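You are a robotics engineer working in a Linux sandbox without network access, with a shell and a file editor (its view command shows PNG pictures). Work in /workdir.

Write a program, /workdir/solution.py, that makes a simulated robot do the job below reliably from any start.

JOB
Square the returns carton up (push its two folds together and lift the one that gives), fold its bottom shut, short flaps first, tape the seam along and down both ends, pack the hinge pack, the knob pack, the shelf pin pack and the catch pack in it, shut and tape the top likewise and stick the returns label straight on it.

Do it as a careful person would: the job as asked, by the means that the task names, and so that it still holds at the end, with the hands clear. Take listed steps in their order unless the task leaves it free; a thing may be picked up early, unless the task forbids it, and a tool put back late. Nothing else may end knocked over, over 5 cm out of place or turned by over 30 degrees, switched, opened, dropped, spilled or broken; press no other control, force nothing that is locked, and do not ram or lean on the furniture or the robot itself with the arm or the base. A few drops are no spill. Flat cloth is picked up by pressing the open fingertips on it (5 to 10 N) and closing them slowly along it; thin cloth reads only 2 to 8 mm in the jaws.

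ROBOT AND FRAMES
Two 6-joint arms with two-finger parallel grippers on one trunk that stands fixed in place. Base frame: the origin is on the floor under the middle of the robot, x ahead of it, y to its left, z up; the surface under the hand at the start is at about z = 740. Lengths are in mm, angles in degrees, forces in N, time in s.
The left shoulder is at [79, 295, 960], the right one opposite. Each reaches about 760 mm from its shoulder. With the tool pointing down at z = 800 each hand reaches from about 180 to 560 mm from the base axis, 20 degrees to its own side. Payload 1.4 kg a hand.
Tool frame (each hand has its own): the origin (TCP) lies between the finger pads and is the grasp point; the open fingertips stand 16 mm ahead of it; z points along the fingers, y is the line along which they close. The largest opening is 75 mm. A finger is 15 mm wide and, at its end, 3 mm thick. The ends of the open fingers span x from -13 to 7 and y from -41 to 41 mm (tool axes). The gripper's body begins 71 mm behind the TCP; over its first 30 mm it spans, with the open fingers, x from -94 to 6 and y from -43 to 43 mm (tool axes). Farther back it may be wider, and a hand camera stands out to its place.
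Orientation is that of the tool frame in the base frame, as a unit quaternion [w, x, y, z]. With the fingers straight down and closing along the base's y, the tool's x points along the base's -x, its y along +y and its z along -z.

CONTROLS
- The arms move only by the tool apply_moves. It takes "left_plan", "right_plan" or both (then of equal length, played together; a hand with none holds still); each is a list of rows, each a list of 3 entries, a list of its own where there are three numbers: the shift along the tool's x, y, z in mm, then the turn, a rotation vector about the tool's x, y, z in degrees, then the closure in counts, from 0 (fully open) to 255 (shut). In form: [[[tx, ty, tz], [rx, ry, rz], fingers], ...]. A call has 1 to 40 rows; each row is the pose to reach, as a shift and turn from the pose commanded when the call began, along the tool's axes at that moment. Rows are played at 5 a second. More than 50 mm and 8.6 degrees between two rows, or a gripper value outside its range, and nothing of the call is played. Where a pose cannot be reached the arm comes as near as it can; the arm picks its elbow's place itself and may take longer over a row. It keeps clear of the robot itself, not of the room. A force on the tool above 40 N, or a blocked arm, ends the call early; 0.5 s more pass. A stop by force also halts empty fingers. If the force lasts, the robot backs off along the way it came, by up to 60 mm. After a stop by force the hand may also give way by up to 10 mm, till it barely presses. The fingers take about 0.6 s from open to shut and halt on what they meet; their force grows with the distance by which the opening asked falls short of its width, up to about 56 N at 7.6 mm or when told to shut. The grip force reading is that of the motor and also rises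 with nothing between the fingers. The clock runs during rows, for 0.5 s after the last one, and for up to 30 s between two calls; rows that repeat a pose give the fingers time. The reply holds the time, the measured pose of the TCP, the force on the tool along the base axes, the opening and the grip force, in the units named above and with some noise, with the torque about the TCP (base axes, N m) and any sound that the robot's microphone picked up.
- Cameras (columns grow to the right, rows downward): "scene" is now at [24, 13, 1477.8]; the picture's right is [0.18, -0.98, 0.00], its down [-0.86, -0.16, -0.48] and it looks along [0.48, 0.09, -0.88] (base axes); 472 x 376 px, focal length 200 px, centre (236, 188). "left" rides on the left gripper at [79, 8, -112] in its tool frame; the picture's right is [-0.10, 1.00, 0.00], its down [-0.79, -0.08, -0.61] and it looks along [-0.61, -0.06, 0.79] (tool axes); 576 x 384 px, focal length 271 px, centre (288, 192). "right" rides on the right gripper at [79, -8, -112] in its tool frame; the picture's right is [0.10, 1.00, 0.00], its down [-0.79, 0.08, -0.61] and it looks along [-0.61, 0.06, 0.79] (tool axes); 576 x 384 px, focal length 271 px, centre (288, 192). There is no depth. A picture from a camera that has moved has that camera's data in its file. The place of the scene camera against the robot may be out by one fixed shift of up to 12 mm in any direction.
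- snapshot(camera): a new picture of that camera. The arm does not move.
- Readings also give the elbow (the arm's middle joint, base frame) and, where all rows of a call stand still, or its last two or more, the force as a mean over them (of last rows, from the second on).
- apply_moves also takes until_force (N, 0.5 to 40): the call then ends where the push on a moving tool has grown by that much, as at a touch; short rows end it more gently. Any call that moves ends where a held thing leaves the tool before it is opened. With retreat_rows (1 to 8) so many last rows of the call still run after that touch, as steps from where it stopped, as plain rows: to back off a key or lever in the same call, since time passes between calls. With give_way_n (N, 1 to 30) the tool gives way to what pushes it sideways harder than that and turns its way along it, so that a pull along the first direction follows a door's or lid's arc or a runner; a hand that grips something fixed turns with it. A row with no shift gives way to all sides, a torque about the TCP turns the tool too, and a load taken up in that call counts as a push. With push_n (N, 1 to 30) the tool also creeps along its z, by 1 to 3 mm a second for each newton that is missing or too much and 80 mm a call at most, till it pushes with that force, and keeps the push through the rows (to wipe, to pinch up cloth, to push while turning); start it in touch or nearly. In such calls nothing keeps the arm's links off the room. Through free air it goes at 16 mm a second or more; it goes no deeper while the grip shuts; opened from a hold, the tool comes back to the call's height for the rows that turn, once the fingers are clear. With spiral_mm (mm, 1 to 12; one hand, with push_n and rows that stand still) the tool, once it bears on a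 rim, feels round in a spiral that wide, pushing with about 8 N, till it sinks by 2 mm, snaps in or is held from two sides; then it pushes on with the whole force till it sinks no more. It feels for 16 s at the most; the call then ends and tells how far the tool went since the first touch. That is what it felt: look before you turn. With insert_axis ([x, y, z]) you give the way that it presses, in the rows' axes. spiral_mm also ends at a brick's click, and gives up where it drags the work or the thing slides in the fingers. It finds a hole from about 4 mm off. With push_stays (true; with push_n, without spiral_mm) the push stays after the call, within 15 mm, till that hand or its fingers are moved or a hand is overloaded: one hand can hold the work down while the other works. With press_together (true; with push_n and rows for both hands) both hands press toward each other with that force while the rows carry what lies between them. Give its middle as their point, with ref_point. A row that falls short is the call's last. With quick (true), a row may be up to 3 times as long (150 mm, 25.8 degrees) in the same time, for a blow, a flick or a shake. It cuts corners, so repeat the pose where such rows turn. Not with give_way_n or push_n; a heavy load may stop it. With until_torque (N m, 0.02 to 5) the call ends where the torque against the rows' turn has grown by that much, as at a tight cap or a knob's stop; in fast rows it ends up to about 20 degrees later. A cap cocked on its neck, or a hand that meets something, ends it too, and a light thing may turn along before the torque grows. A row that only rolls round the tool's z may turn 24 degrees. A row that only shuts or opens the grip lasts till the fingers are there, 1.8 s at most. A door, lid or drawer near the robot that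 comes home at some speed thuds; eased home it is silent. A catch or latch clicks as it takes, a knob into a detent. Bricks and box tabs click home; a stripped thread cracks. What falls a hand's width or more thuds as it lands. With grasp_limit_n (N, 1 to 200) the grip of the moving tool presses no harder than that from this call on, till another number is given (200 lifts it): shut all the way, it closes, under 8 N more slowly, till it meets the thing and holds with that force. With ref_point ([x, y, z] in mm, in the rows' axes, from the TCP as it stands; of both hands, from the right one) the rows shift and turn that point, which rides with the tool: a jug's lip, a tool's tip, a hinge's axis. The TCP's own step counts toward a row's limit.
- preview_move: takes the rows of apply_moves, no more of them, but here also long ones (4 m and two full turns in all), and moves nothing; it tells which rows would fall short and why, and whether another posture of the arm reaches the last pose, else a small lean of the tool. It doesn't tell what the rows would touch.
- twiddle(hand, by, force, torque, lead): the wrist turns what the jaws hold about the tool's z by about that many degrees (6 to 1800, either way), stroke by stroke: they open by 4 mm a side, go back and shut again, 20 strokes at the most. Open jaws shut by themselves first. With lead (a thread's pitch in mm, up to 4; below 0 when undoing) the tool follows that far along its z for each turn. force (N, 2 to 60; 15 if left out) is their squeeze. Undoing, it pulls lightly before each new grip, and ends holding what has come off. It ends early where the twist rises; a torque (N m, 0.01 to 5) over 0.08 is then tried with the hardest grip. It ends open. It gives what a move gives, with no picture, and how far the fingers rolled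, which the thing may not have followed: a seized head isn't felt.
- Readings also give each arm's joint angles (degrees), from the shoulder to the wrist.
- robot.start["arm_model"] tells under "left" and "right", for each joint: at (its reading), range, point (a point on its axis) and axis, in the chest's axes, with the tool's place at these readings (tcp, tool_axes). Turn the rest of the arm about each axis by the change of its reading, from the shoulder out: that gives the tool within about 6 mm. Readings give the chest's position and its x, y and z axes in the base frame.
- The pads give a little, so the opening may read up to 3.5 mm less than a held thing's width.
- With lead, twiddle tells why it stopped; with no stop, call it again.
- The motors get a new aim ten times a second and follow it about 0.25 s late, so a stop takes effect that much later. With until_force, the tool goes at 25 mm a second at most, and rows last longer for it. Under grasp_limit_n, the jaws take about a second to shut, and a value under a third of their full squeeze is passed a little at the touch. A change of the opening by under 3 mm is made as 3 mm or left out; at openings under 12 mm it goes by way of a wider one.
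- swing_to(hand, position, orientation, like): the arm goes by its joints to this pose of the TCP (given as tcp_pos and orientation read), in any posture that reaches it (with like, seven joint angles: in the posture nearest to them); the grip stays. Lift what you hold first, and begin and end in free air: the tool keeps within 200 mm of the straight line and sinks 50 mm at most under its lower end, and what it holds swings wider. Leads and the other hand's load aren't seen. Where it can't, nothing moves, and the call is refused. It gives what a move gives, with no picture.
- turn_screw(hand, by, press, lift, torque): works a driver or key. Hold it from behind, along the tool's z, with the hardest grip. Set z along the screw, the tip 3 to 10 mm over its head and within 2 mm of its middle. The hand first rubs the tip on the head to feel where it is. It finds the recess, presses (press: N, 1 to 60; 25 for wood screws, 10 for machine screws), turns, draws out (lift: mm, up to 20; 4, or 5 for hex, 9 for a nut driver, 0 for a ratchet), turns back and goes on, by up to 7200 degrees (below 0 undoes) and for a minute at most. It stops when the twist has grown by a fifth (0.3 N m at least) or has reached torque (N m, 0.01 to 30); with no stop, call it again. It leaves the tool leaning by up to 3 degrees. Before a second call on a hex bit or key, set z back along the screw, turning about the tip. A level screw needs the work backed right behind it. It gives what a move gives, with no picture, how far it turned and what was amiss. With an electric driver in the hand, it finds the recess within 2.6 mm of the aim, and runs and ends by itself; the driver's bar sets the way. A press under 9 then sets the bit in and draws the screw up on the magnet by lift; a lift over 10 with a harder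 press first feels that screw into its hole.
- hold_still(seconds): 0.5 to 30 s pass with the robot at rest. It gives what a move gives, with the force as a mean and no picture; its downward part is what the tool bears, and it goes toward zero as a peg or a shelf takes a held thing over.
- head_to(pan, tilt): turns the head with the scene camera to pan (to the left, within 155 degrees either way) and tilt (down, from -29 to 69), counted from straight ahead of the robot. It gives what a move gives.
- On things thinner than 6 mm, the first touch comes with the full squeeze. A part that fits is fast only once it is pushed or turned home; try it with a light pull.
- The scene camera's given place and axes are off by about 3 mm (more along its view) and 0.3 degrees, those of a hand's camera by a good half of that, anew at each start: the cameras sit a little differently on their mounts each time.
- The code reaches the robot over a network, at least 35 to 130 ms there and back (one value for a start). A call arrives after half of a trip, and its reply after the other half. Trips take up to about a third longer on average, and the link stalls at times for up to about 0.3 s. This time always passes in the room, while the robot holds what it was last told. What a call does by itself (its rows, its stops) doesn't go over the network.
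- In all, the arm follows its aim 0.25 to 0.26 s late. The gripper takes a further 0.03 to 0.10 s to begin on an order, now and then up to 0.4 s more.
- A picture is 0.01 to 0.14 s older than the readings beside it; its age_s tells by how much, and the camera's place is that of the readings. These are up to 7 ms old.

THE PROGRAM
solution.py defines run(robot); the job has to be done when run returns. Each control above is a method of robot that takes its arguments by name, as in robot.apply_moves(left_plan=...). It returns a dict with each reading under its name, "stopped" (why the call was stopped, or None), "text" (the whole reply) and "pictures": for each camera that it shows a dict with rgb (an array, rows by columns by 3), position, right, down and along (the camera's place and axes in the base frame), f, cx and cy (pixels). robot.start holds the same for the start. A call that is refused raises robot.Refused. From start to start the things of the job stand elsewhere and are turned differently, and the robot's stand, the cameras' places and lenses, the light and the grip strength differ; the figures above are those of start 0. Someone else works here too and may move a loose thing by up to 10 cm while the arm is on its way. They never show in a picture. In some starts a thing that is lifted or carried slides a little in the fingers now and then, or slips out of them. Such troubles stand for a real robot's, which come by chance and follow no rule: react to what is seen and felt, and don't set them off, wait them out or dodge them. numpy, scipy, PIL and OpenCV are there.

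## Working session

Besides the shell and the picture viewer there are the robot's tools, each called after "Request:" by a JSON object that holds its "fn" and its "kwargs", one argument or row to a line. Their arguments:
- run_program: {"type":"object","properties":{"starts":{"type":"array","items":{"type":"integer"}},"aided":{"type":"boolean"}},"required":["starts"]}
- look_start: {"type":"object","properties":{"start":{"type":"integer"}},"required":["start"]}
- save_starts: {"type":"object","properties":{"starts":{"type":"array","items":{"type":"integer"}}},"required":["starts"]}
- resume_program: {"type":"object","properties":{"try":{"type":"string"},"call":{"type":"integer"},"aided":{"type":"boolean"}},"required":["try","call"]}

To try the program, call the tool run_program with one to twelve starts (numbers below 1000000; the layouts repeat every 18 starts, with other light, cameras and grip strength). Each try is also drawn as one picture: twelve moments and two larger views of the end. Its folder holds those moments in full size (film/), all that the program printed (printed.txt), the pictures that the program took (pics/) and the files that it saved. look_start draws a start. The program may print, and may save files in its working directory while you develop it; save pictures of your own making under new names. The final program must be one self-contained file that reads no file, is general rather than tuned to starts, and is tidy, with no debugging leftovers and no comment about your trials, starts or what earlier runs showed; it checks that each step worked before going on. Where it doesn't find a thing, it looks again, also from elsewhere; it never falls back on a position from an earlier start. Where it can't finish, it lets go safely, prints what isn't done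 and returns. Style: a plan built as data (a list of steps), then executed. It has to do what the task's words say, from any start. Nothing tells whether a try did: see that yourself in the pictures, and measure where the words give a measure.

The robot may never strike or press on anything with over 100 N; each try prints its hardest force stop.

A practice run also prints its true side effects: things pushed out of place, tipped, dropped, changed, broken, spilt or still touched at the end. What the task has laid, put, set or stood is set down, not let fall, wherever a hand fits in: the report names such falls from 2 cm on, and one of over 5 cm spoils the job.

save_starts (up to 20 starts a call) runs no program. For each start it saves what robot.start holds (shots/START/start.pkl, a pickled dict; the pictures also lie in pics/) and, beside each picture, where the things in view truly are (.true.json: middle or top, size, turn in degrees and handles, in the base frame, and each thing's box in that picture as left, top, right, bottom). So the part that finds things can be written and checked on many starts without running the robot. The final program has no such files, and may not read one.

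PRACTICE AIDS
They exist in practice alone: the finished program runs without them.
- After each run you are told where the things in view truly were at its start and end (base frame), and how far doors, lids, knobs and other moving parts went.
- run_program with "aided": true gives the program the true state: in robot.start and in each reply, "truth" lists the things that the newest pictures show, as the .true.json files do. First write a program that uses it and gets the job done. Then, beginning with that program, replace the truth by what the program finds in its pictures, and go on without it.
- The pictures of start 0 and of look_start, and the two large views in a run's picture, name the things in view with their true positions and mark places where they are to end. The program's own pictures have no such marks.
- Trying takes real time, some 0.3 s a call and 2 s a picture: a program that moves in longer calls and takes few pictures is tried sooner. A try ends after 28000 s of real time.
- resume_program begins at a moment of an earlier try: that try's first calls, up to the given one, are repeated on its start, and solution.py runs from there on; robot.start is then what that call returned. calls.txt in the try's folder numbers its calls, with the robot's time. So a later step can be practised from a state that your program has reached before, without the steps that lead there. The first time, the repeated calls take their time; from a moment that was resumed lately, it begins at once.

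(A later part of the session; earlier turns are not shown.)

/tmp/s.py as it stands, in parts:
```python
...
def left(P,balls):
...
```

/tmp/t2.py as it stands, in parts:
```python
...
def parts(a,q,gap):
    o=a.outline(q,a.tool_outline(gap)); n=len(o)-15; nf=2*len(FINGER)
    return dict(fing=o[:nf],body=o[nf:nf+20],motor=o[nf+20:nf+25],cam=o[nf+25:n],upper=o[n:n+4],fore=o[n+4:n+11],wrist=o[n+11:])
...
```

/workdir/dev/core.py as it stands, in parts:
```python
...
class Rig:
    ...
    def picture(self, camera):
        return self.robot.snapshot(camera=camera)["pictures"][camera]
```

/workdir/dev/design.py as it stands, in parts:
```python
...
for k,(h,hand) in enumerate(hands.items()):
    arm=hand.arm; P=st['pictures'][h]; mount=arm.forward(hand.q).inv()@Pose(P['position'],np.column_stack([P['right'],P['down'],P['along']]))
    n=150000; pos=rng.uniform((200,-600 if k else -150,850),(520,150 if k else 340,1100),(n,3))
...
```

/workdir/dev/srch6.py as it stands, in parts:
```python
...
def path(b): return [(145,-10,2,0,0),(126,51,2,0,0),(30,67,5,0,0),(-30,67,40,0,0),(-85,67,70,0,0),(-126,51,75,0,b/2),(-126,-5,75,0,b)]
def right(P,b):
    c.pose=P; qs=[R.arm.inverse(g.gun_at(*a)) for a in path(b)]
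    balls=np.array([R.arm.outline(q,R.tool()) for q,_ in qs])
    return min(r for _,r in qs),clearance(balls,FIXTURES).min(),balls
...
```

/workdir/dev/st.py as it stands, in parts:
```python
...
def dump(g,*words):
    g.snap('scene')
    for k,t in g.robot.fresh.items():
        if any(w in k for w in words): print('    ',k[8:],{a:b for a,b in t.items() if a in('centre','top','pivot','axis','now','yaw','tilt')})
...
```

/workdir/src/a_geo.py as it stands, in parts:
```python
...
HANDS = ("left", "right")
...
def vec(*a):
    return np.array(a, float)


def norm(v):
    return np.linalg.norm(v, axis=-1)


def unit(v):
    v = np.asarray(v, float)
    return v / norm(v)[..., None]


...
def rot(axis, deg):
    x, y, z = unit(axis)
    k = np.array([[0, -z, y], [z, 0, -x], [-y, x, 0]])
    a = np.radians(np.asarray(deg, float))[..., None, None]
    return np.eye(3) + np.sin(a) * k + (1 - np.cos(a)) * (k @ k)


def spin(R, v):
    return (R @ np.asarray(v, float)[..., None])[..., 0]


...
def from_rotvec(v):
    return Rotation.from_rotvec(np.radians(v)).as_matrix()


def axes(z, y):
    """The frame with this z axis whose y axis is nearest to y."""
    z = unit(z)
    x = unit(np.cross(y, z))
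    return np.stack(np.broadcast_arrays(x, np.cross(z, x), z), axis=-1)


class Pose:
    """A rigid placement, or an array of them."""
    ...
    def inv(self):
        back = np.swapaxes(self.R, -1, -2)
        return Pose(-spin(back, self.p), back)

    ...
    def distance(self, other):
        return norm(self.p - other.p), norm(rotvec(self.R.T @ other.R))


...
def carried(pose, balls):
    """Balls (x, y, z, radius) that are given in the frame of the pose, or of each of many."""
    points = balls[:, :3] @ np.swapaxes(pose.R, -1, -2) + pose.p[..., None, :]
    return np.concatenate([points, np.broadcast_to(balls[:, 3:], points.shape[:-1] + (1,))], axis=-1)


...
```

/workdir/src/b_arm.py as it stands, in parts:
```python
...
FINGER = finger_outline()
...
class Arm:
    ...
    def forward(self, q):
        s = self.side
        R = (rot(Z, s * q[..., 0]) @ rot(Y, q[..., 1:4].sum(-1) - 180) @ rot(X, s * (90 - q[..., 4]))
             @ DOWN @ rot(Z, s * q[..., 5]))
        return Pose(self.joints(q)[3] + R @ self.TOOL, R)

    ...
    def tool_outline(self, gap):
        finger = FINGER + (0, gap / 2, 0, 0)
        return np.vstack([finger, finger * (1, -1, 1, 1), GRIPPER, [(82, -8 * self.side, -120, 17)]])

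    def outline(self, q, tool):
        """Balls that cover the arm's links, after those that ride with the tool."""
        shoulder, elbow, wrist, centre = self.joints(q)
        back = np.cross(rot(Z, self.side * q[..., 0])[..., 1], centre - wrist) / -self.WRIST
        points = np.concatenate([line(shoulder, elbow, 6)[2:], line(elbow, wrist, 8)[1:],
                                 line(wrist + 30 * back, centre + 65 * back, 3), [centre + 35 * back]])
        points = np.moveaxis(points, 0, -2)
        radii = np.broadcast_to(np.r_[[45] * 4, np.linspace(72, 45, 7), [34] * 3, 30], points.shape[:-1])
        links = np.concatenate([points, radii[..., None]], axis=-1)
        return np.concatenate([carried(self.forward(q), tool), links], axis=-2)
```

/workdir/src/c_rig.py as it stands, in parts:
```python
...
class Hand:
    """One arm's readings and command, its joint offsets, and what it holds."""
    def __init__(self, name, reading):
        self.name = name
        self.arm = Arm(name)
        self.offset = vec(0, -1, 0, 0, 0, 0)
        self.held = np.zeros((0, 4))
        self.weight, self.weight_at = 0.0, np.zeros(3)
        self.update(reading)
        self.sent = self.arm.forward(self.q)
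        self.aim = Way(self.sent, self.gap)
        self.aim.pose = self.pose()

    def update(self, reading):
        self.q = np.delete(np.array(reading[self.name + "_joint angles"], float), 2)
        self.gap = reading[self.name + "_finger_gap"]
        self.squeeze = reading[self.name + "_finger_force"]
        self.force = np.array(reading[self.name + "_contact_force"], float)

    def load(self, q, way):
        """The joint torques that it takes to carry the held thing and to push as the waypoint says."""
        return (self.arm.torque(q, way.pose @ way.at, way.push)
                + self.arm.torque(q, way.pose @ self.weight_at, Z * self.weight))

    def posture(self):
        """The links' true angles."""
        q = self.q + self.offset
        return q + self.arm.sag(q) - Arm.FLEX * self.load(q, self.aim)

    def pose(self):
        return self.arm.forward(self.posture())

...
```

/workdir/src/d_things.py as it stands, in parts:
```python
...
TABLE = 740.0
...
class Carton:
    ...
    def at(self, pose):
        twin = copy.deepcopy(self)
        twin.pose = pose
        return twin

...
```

```bash
cd /workdir; sed -i 's/self.offset = vec(0, -1, 0, 0, 0, 0)/self.offset = vec(0, -0.7, 0, 0, 0, 0)/' src/c_rig.py
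python3 - <<'E'
s=open('/workdir/src/b_arm.py').read()
s=s.replace('''    def outline(self, q, tool):''','''    def parts(self, q, gap, held):
        """The arm, its fingers and what they hold, as sets of balls whose hulls cover them."""
        tool = self.tool_outline(gap)
        fingers, body, rest = 2 * len(FINGER), 2 * len(FINGER) + 20, len(tool)
        balls = self.outline(q, np.vstack([tool, held]))
        return np.split(balls, np.r_[fingers // 2, fingers, body, body + 5, rest, rest + len(held) + vec(0, 4, 11)]
                        .astype(int))

    def outline(self, q, tool):''')
open('/workdir/src/b_arm.py','w').write(s)
E
cat > src/f_see.py <<'E'
from e_plan import *


# ---------------------------------------------------------------- pictures

def nudged(pose, change):
    """The pose after a shift and a turn along its own axes."""
    return pose @ Pose(change[:3], from_rotvec(change[3:]))


class Picture:
    """A picture, where its camera truly was, and which of its pixels the robot hides."""

    def __init__(self, shot, camera, rig):
        self.rgb, self.camera, self.f = shot["rgb"], camera, shot["f"]
        self.centre = vec(shot["cx"], shot["cy"]) - 0.5
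        told = np.column_stack([shot["right"], shot["down"], shot["along"]])
        self.told = Pose(shot["position"], Rotation.from_matrix(told).as_matrix())
        self.hand = dict(zip(HANDS, rig.hands)).get(camera)
        if self.hand:
            self.q = self.hand.posture() - self.hand.offset
            self.mount = self.hand.arm.forward(self.hand.q).inv() @ self.told
        self.pose = self.placed(rig.lenses[camera], self.hand and self.hand.offset)
        self.clear = np.ones(self.rgb.shape[:2], np.uint8)
        for hand in rig.hands:
            for balls in hand.arm.parts(hand.posture(), hand.gap, hand.held):
                self.hide(balls, 3 if hand is self.hand else 10)

    def placed(self, lens, offset):
        return nudged(self.hand.arm.forward(self.q + offset) @ self.mount if self.hand else self.told, lens)

    def project(self, points):
        seen = (points - self.pose.p) @ self.pose.R
        return self.centre + self.f * seen[..., :2] / np.maximum(seen[..., 2:], 1e-3)

    def hide(self, balls, margin):
        ring = np.vstack([rot(Z, np.arange(0, 360, 45)) @ X] * len(balls)) @ self.pose.R.T
        points = np.repeat(balls[:, :3], 8, axis=0) + ring * np.repeat(1.1 * balls[:, 3:] + margin, 8, axis=0)
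        points = points[(points - self.pose.p) @ self.pose.R[:, 2] > 12]
        if len(points):
            cv2.fillConvexPoly(self.clear, cv2.convexHull(self.project(points).astype(np.int32)), 0)

    def read(self, image, pixels, smooth=cv2.INTER_LINEAR):
        """The image's values at the pixels, and zero beyond its edges."""
        flat = np.clip(pixels, -9, 9999).astype(np.float32).reshape(-1, 2)
        rows = np.resize(flat, (len(flat) // 1000 + 1, 1000, 2))
        values = cv2.remap(image, rows, None, smooth).reshape(rows.size // 2, -1)[:len(flat)]
        return values.reshape(pixels.shape[:-1] + image.shape[2:])

    def shows(self, pixels):
        return self.read(self.clear, pixels, cv2.INTER_NEAREST) > 0


# ---------------------------------------------------------------- finding the arms' and cameras' errors

def landmarks(picture):
    """Features in a map of the table that is drawn from the picture: their rays and descriptors."""
    scale = 1.0 if picture.hand else 2.0
    corner = vec(150, -750, TABLE)
    points = corner + scale * np.stack(np.mgrid[:650 / scale, :1250 / scale, :1], axis=-1)[:, :, 0]
    pixels = picture.project(points)
    flat = picture.read(np.log(picture.rgb.mean(axis=2, dtype=np.float32) + 10), pixels, cv2.INTER_CUBIC)
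    usable = picture.shows(pixels) & (norm(points - picture.pose.p) < (600 if picture.hand else 1200))
    usable = usable.astype(np.float32)
    mean = cv2.GaussianBlur(flat * usable, (0, 0), 10 / scale) / (cv2.GaussianBlur(usable, (0, 0), 10 / scale) + 1e-6)
    flat = np.clip(128 + 400 * (flat - mean) * usable, 0, 255).astype(np.uint8)
    sift = cv2.SIFT_create(contrastThreshold=0.012, nfeatures=3000)
    found = sift.detect(flat, cv2.erode(usable.astype(np.uint8), np.ones((9, 9))))
    found = [cv2.KeyPoint(*key.pt, key.size, 0, 0, key.octave) for key in {key.pt: key for key in found}.values()]
    found, descriptors = sift.compute(flat, found)
    spots = corner + scale * np.array([(key.pt[1], key.pt[0], 0) for key in found]).reshape(-1, 3)
    return spots, descriptors


def calibrate(rig, pictures):
    """Finds the joint offsets and camera errors with which the pictures agree about the table's grain."""
    marks = [landmarks(picture) for picture in pictures]
    pairs, rays = [], []
    for i, j in itertools.combinations(range(len(pictures)), 2):
        (a, first), (b, second) = marks[i], marks[j]
        if min(len(a), len(b)) < 10:
            continue
        near = (spatial.distance.cdist(a, b) < 70).astype(np.uint8)
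        found = [(m[0].queryIdx, m[0].trainIdx) for m in cv2.BFMatcher().knnMatch(first, second, 2, near)
                 if len(m) == 2 and m[0].distance < 0.8 * m[1].distance]
        if len(found) < 10:
            continue
        a, b = a[[k for k, _ in found]], b[[k for _, k in found]]
        _, agree = cv2.estimateAffine2D(a[:, :2].copy(), b[:, :2].copy(), ransacReprojThreshold=3)
        agree = agree[:, 0] > 0
        if agree.sum() >= 7:
            pairs += [(i, j)] * agree.sum()
            rays.append(np.stack([pictures[i].pose.inv() @ a[agree], pictures[j].pose.inv() @ b[agree]], axis=1))
    pairs, rays = np.array(pairs), np.concatenate(rays)
    return pairs, rays
E
cat > dev/sv.py <<'E'
import sys,pickle,time; sys.path.insert(0,'/workdir/src')
import glob,os,importlib
for _m in sorted(glob.glob('/workdir/src/[a-g]_*.py')): _last=importlib.import_module(os.path.basename(_m)[:-3]); globals().update({k:v for k,v in vars(_last).items() if not k.startswith('__')})
np.set_printoptions(precision=2,suppress=True,linewidth=200)
class Fake:
    def __init__(s):
        st=pickle.load(open('/workdir/shots/5/start.pkl','rb')); s.hands=[Hand(h,st) for h in HANDS]; s.left,s.right=s.hands
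        s.lenses={c:np.zeros(6) for c in HANDS+('scene',)}; s.tints={c:np.zeros(3) for c in s.lenses}
    def pic(s,f):
        P=pickle.load(open(f,'rb'))
        for h in s.hands: h.q=P['q'][h.name]; h.gap=P['gap'][h.name]
        p=Picture(P,P['cam'],s); p.raw=P; return p
NAMES=[h+str(k) for h in HANDS for k in range(7)]+['scene']
def survey(n,rig=None):
    rig=rig or Fake(); return rig,[rig.pic(f'/workdir/sv/{n}/{k}.pkl') for k in NAMES]
def sheet(ims,cols,f='/workdir/v/a.png',k=1):
    ims=[cv2.resize(i,None,fx=k,fy=k,interpolation=cv2.INTER_AREA if k<1 else cv2.INTER_CUBIC) for i in ims]
    H=max(i.shape[0] for i in ims);W=max(i.shape[1] for i in ims)
    ims=[cv2.copyMakeBorder(i,0,H-i.shape[0],0,W-i.shape[1],0) for i in ims]
    while len(ims)%cols: ims.append(np.zeros_like(ims[0]))
    cv2.imwrite(f,np.vstack([np.hstack(ims[i:i+cols]) for i in range(0,len(ims),cols)])[:,:,::-1])
E
cat > /tmp/t.py <<'E'
import sys; sys.path.insert(0,'/workdir/dev')
from sv import *
rig,P=survey(5)
ims=[]
for p in (P[4],P[9],P[12],P[14]):
    im=p.rgb.copy(); im[p.clear==0,1]+=60; ims.append(im)
sheet(ims,2)
for n in (5,0,16):
    rig,P=survey(n); t=time.time(); pairs,rays=calibrate(rig,P); print(time.time()-t,len(pairs))
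    M=np.zeros((15,15),int); np.add.at(M,tuple(pairs.T),1); print(M+M.T)
E
python3 /tmp/t.py
```

```text
Traceback (most recent call last):
  File "/tmp/t.py", line 3, in <module>
    rig,P=survey(5)
          ~~~~~~^^^
  File "/workdir/dev/sv.py", line 15, in survey
    rig=rig or Fake(); return rig,[rig.pic(f'/workdir/sv/{n}/{k}.pkl') for k in NAMES]
                                   ~~~~~~~^^^^^^^^^^^^^^^^^^^^^^^^^^^^
  File "/workdir/dev/sv.py", line 12, in pic
    p=Picture(P,P['cam'],s); p.raw=P; return p
  File "/workdir/src/f_see.py", line 27, in __init__
    self.hide(balls, 3 if hand is self.hand else 10)
    ~~~~~~~~~^^^^^^^^^^^^^^^^^^^^^^^^^^^^^^^^^^^^^^^
  File "/workdir/src/f_see.py", line 37, in hide
    ring = np.vstack([rot(Z, np.arange(0, 360, 45)) @ X] * len(balls)) @ self.pose.R.T
           ~~~~~~~~~^^^^^^^^^^^^^^^^^^^^^^^^^^^^^^^^^^^^^^^^^^^^^^^^^^
ValueError: need at least one array to concatenate
```

View /workdir/v/a.png

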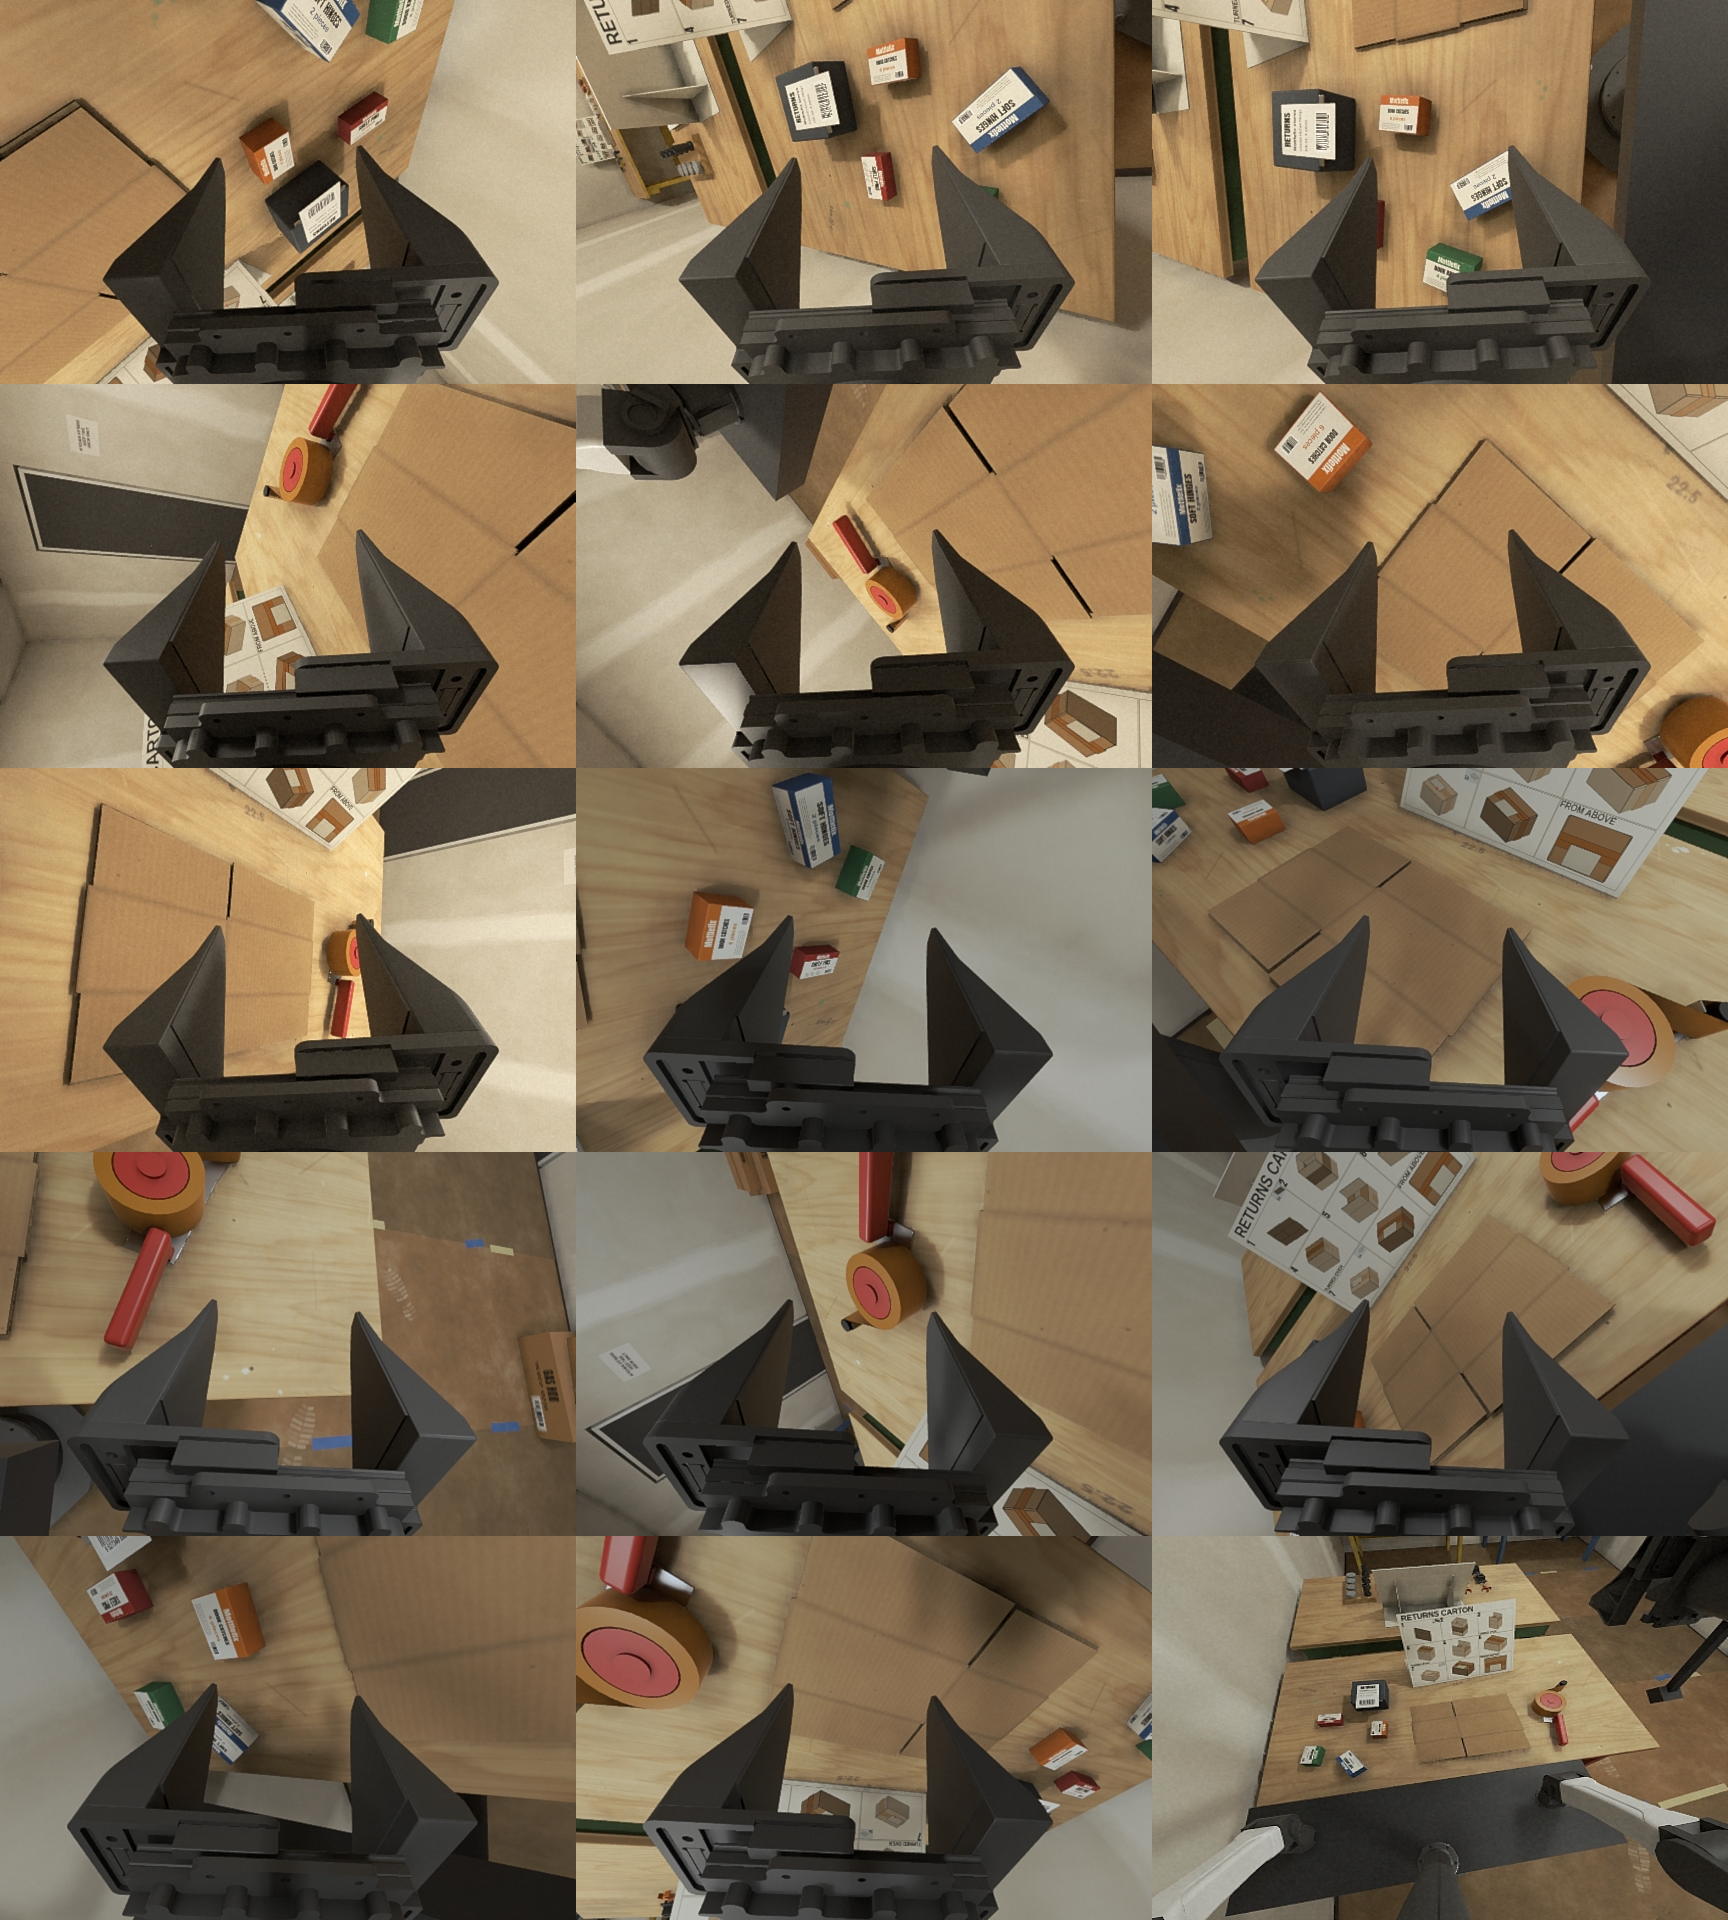

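```bash
cd /workdir; python3 - <<'E'
s=open('/workdir/src/f_see.py').read()
a=s.index("        ring = np.vstack([rot"); b=s.index("        points = points[(points - self.pose.p)")
s=s[:a]+'''        ring = self.pose.R @ rot(Z, np.arange(0, 360, 45)) @ X
        points = (balls[:, None, :3] + ring * (1.1 * balls[:, None, 3:] + margin)).reshape(-1, 3)
'''+s[b:]
open('/workdir/src/f_see.py','w').write(s)
E
python3 /tmp/t.py
```

```text
11.194048643112183 3164
[[  0  40  50  10   0  21  15  63  11   0   0  15  34  16  27]
 [ 40   0 210   0   0  18   7  66   0   0   0   8  36   7  28]
 [ 50 210   0   0   0  29  30  59   0   0   0  11  41  11  28]
 [ 10   0   0   0  37  29  36   0  31  15  26  47   0  31  12]
 [  0   0   0  37   0  27  46   0  19  10  25  21   8  19  10]
 [ 21  18  29  29  27   0  69  29  33   7  35  43  32  41  13]
 [ 15   7  30  36  46  69   0   9  58  10  39  50   8  40  15]
 [ 63  66  59   0   0  29   9   0   9   0   0   7 106  29  25]
 [ 11   0   0  31  19  33  58   9   0  12  68 142  33 187  17]
 [  0   0   0  15  10   7  10   0  12   0  75  30   0  30  12]
 [  0   0   0  26  25  35  39   0  68  75   0 103   0  93  19]
 [ 15   8  11  47  21  43  50   7 142  30 103   0  22 165  17]
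 [ 34  36  41   0   8  32   8 106  33   0   0  22   0  59  13]
 [ 16   7  11  31  19  41  40  29 187  30  93 165  59   0  20]
 [ 27  28  28  12  10  13  15  25  17  12  19  17  13  20   0]]
10.765082120895386 2523
[[  0  47  55   8  21  23  14  50  24   0   0  15  27  15  24]
 [ 47   0 253   0   0  25   0  78   0   0   0   0  10   0  41]
 [ 55 253   0   0   0  23  28  59  14   0   0   0  20  11  29]
 [  8   0   0   0  50  16  30   0  16  13  29  29   0  29  15]
 [ 21   0   0  50   0  22  63   0  18   9  11  37  19  22  11]
 [ 23  25  23  16  22   0  74  47  33  12  21  22  38  20  12]
 [ 14   0  28  30  63  74   0  27  41   7  15  27   9  24  17]
 [ 50  78  59   0   0  47  27   0  18   0   0   0  36  33  29]
 [ 24   0  14  16  18  33  41  18   0  15  32  58  23  79  23]
 [  0   0   0  13   9  12   7   0  15   0  30  34   0  35  10]
 [  0   0   0  29  11  21  15   0  32  30   0  46   0  46  13]
 [ 15   0   0  29  37  22  27   0  58  34  46   0  15  79  15]
 [ 27  10  20   0  19  38   9  36  23   0   0  15   0  24  12]
 [ 15   0  11  29  22  20  24  33  79  35  46  79  24   0  19]
 [ 24  41  29  15  11  12  17  29  23  10  13  15  12  19   0]]
13.420935869216919 2204
[[  0  69  72  14   8  30  29  44   8   0   0   0  25   9  20]
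 [ 69   0 221   0   0  40   9  21   7   0   0   0  15   0  38]
 [ 72 221   0   0   0  39  31  66  10   0   0   0  29  12  44]
 [ 14   0   0   0  71  41  58   0  25  15  19  39   0  20  26]
 [  8   0   0  71   0  23  52   0   8  15   9  15   9  20  16]
 [ 30  40  39  41  23   0  92  19  11   9  10  25  52  13  16]
 [ 29   9  31  58  52  92   0   8  32  10  11  33  11  30  17]
 [ 44  21  66   0   0  19   8   0   0   0   0   0  27   0  16]
 [  8   7  10  25   8  11  32   0   0   7  15  49  10  50  10]
 [  0   0   0  15  15   9  10   0   7   0  26  21   0  19  10]
 [  0   0   0  19   9  10  11   0  15  26   0  30   0  21  15]
 [  0   0   0  39  15  25  33   0  49  21  30   0   0  41  19]
 [ 25  15  29   0   9  52  11  27  10   0   0   0   0   7   8]
 [  9   0  12  20  20  13  30   0  50  19  21  41   7   0  13]
 [ 20  38  44  26  16  16  17  16  10  10  15  19   8  13   0]]
```

View /workdir/v/a.png

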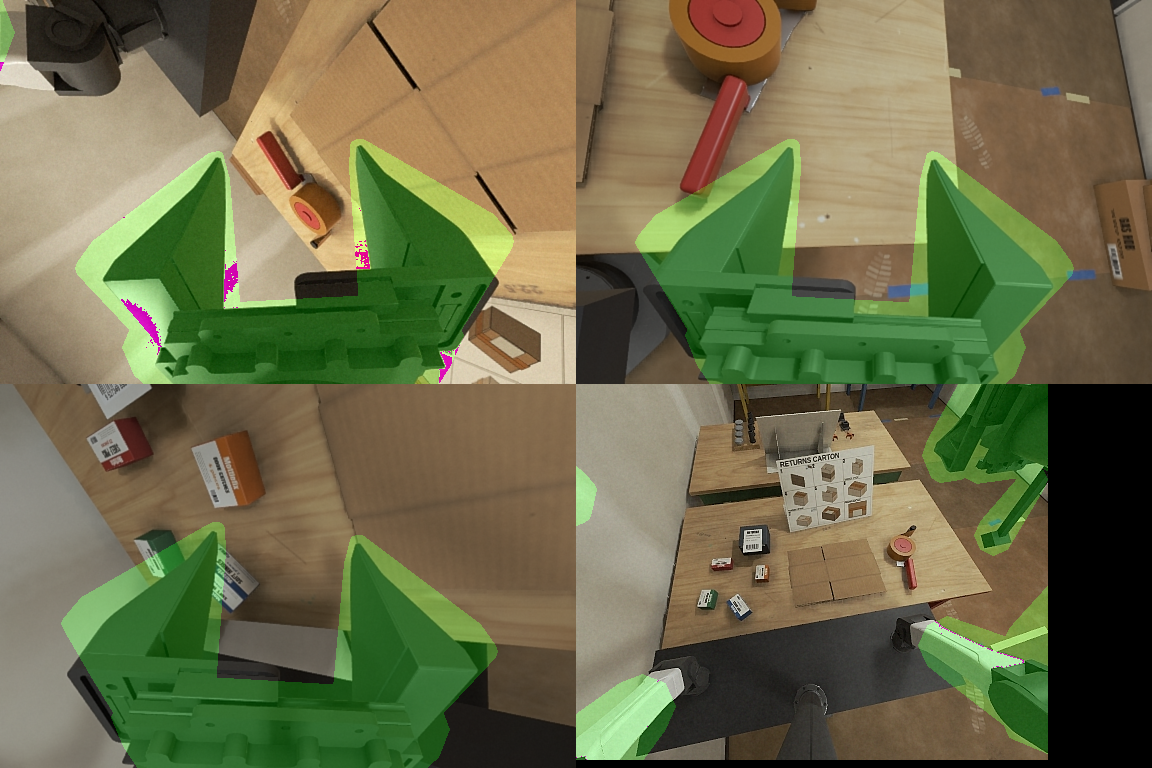

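```bash
cd /workdir; python3 - <<'E'
s=open('/workdir/src/b_arm.py').read()
a=s.index("        tool = self.tool_outline(gap)\n        fingers"); b=s.index("    def outline(self, q, tool):")
s=s[:a]+'''        finger = FINGER + (0, gap / 2, 0, 0)
        rack = np.array([(x, y, -56, 2) for x in (-90, 12) for y in (-gap / 2 - 33, gap / 2 + 33)])
        parts = [finger, finger * (1, -1, 1, 1), rack, *np.split(self.tool_outline(gap)[2 * len(finger):], (20, 25)), held]
        return [carried(self.forward(q), part) for part in parts] + np.split(self.outline(q, held[:0]), (4, 11))

'''+s[b:]
open('/workdir/src/b_arm.py','w').write(s)
s=open('/workdir/src/f_see.py').read()
a=s.index("def calibrate(rig, pictures):")
s=s[:a]+'''def matches(pictures):
    """Pairs of pictures, and the rays to a feature that both show, in their cameras' frames."""
    marks = [landmarks(picture) for picture in pictures]
    pairs, rays = [], []
    for i, j in itertools.combinations(range(len(pictures)), 2):
        (a, first), (b, second) = marks[i], marks[j]
        if min(len(a), len(b)) < 10:
            continue
        unlike = 2 - 2 * unit(first) @ unit(second).T + 9 * (spatial.distance.cdist(a, b) > 70)
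        best, next_best = np.partition(unlike, 1, axis=1)[:, :2].T
        sure = (best < 0.7 * next_best) & (best < 0.6)
        a, b = a[sure], b[unlike.argmin(axis=1)[sure]]
        for _ in range(3):
            if len(a) < 7:
                break
            agree = cv2.estimateAffine2D(a[:, :2].copy(), b[:, :2].copy(), ransacReprojThreshold=2.5)[1][:, 0] > 0
            if agree.sum() >= 7:
                pairs += [(i, j)] * agree.sum()
                rays += zip(pictures[i].pose.inv() @ a[agree], pictures[j].pose.inv() @ b[agree])
            a, b = a[~agree], b[~agree]
    return np.array(pairs), np.array(rays)


def calibrate(rig, pictures, found=None):
    """Finds the joint offsets and the cameras' errors with which the pictures agree on the table's grain."""
    pairs, rays = found or matches(pictures)
    cameras = list(rig.lenses)
    spread = np.array([[1.5] * 3 + [0.17] * 3] * 2 + [[7] * 3 + [0.35] * 3] + [[1.0] * 6] * 2
                      + [[0.06, 0.06, 0.06, 0.12, 0.12, 0.1]] * len(pictures))
    noise = 0.4 * norm(norm(rays) / np.array([picture.f for picture in pictures])[pairs])

    def poses(errors):
        return [picture.placed(errors[k], picture.hand and picture.hand.offset + errors[3 + k] + slack)
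                for picture, slack in zip(pictures, errors[5:]) for k in [cameras.index(picture.camera)]]

    def misfit(x):
        """How far the two rays of each feature miss each other, and meet above the table."""
        found = poses(x.reshape(-1, 6) * spread)
        seen = Pose([pose.p for pose in found], [pose.R for pose in found])[pairs]
        slopes = spin(seen.R, rays)
        slopes = slopes[..., :2] / slopes[..., 2:]
        spots = seen.p[..., :2] + slopes * (TABLE - seen.p[..., 2:])
        apart, way = spots[:, 0] - spots[:, 1], unit(slopes[:, 0] - slopes[:, 1])
        return np.r_[(apart[:, ::-1] * way) @ (1, -1), (apart * way).sum(axis=1)] / np.tile(noise, 2)

    x = np.zeros(spread.size)
    for scales in ((40, 20, 10, 6), (4, 3, 2, 2), (1.5, 1.5, 1.5, 1.5)):
        start, before = x, misfit(x)
        slope = np.column_stack([misfit(x + 0.01 * step) - before for step in np.eye(len(x))]) / 0.01
        for scale in np.repeat(scales, 3):
            miss, rise = (before + slope @ (x - start)).reshape(2, -1) / scale
            weights = np.r_[1 / (1 + miss ** 2) ** 2, 1 / (1 + miss ** 2 + rise ** 2) ** 2] / 4
            x = np.linalg.solve(slope.T * weights @ slope + np.eye(len(x)), slope.T * weights @ (slope @ start - before))
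    errors = x.reshape(-1, 6) * spread
    for picture, pose in zip(pictures, poses(errors)):
        picture.pose = pose
    rig.lenses = dict(zip(cameras, errors))
    for hand, error in zip(rig.hands, errors[3:]):
        hand.offset = hand.offset + error
        hand.aim.pose = hand.pose()
    return x.reshape(-1,6), misfit(x).reshape(2,-1), pairs
'''
open('/workdir/src/f_see.py','w').write(s)
E
cat > /tmp/t.py <<'E'
import sys; sys.path.insert(0,'/workdir/dev')
from sv import *
for n in map(int,sys.argv[1:]):
    rig,P=survey(n); t=time.time(); f=matches(P); t1=time.time(); x,r,pairs=calibrate(rig,P,f)
    ok=(abs(r)<2).all(0); print(n,'t %.1f %.1f'%(t1-t,time.time()-t1),len(pairs),(abs(r[0])<2).sum(),ok.sum(),np.bincount(pairs[ok].ravel(),minlength=15),'slack %.2f'%x[5:-1].std(),'res %.2f'%np.median(abs(r[0])))
    print('   L',rig.left.offset,'R',rig.right.offset,'sc',rig.lenses['scene'],'mount %.1f'%abs(x[:2]).max())
    pickle.dump((f,[h.offset for h in rig.hands],rig.lenses,[p.pose for p in P]),open(f'/workdir/sv/{n}/cal.pk','wb'))
E
python3 /tmp/t.py 16 3 5 0
```

```text
16 t 23.7 2.1 3795 556 49 [ 5 16 11  4  1  1  0  7  5  6  1  2  6  4 29] slack 0.70 res 7.39
   L [-0.07 -0.89  0.48 -0.91 -0.81  2.18] R [ 0.5  -0.94  0.3   0.14  1.12 -2.64] sc [-5.28 -6.72  3.25 -0.58  0.05  0.22] mount 1.2
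3 t 21.8 2.0 3743 874 159 [  4 120 123   4   1  18  15   2  10   1   0   0   5   9   6] slack 0.78 res 6.92
   L [ 0.32 -0.67  0.53 -1.13 -0.72 -0.59] R [-0.79 -0.45  0.13  0.8  -1.75 -0.82] sc [ 2.   -2.61  5.92 -0.55  0.28  0.19] mount 1.6
5 t 20.3 2.3 5228 635 66 [22 49 33  0  0  1  3  0  0  0 12  0  0 12  0] slack 1.10 res 11.22
   L [ 0.98 -0.69 -0.82 -2.23  0.62 -1.09] R [ 0.13 -0.94 -0.4  -1.21  1.68 -0.9 ] sc [ 2.62 -5.04 -1.19 -0.09  0.31  0.41] mount 2.5
0 t 13.6 2.0 4224 448 30 [ 0  4  4  4  7  3  0  8  5  6  0  2  2  4 11] slack 0.88 res 9.94
   L [ 0.81 -0.44 -0.56 -1.18  2.14 -2.03] R [ 0.42 -0.6  -0.38 -0.03  1.19  2.04] sc [ -6.53 -15.38   1.25  -0.55  -0.15   0.38] mount 1.3
```

```bash
cd /workdir; cat > /tmp/t2.py <<'E'
import sys; sys.path.insert(0,'/workdir/dev')
from sv import *
rig=Fake(); rig.left.offset=vec(-0.34,-1.36,0.91,-1.08,-0.74,0.63); rig.right.offset=vec(0.6,-0.78,-0.12,-0.09,0.9,-1.05)
rig,P=survey(16,rig)
(pairs,rays),*_=pickle.load(open('sv/16/cal.pk','rb'))
def hit(p,r):
    d=r@p.pose.R.T; return p.pose.p+d*((740-p.pose.p[2])/d[:,2:])
for i,j in sorted(set(map(tuple,pairs)))[::4]:
    k=(pairs==(i,j)).all(1); a,b=hit(P[i],rays[k,0]),hit(P[j],rays[k,1]); d=(a-b)[:,:2]
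    print(i,j,k.sum(),np.median(d,0),d.std(0),a.mean(0)[:2],a.std(0)[:2])
ims=[]
g=np.stack(np.mgrid[150:800,-750:500,740:741],-1)[:,:,0][::-1,::-1].astype(float)
for k in (0,2,8,13,14,7): ims.append(P[k].read(P[k].rgb,P[k].project(g)))
sheet(ims,2,k=.7)
E
python3 /tmp/t2.py
```

```text
0 1 126 [-7.26 -5.25] [8.48 7.88] [421.54 204.86] [68.69 65.21]
0 5 54 [-2.72 -5.  ] [20.62  2.28] [350.9   99.56] [ 41.38 111.44]
0 10 7 [-36.18 -39.79] [ 5.91 21.93] [ 537.45 -247.69] [41.07 20.02]
0 14 49 [-1.33  4.48] [10.63 10.09] [436.78 187.25] [104.95 113.84]
1 7 58 [11.87 -0.19] [ 4.13 13.1 ] [375.84 199.32] [81.23 89.3 ]
2 5 73 [ 29.26 -20.33] [18.43 11.89] [333.95 105.17] [84.27 69.43]
2 12 50 [ 28.2 -46.8] [15.87 25.77] [358.52  58.11] [67.34 54.09]
3 5 57 [19.69 -3.42] [21.98  2.48] [ 459.84 -403.19] [81.37 83.7 ]
3 10 44 [ 2.29 -8.28] [15.31 14.76] [ 405.25 -430.11] [ 68.8  101.62]
4 5 27 [ 9.21 -6.97] [10.21 24.22] [ 468.18 -190.15] [ 84.29 125.71]
4 10 7 [-5.71 43.67] [ 9.06 39.03] [ 421.07 -212.12] [123.65  69.74]
4 14 33 [ -2.13 -17.13] [22.88 23.74] [ 341.85 -322.68] [ 73.11 131.95]
5 9 9 [-21.21   2.42] [0.6  1.98] [ 434.28 -477.73] [23.91 10.21]
5 13 25 [-10.62  -7.25] [34.19 32.17] [ 506.41 -181.33] [ 97.27 160.07]
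6 10 19 [-13.43   5.53] [ 2.77 25.28] [ 437.17 -245.29] [90.54 42.39]
6 14 40 [-3.02  5.87] [10.63  6.21] [ 469.97 -188.29] [124.56 136.08]
8 10 34 [-16.46   1.31] [16.58 21.46] [ 600.44 -253.61] [ 85.39 106.3 ]
8 14 26 [-6.34 -2.73] [14.47 32.72] [ 533.26 -149.78] [138.59 114.32]
9 14 27 [ 2.43 13.01] [16.94 19.26] [ 385.45 -607.91] [98.84 90.46]
11 12 7 [ 21.72 -56.87] [13.99 14.32] [ 339.73 -173.23] [30.34 29.55]
12 14 16 [-2.68 33.53] [20.96 16.92] [337.11 120.18] [ 86.22 128.4 ]
```

```bash
cd /workdir; cat > /tmp/t2.py <<'E'
import sys; sys.path.insert(0,'/workdir/dev')
from sv import *
rig=Fake(); rig.left.offset=vec(-0.34,-1.36,0.91,-1.08,-0.74,0.63); rig.right.offset=vec(0.6,-0.78,-0.12,-0.09,0.9,-1.05)
rig,P=survey(16,rig)
ims=[]
g=np.stack(np.mgrid[150:800,-750:500,740:741],-1)[:,:,0][::-1,::-1].astype(float)
for k in (0,2,8,13,14,7):
    px=P[k].project(g); f=P[k].read(np.log(P[k].rgb.mean(2,dtype=np.float32)+10),px,cv2.INTER_CUBIC); f=cv2.GaussianBlur(f,(0,0),1)
    f=np.clip(128+1500*(f-cv2.GaussianBlur(f,(0,0),8))*P[k].shows(px),0,255).astype(np.uint8); ims.append(np.dstack([f]*3))
sheet(ims,2,k=.7)
E
python3 /tmp/t2.py
```

```text
(no output)
```

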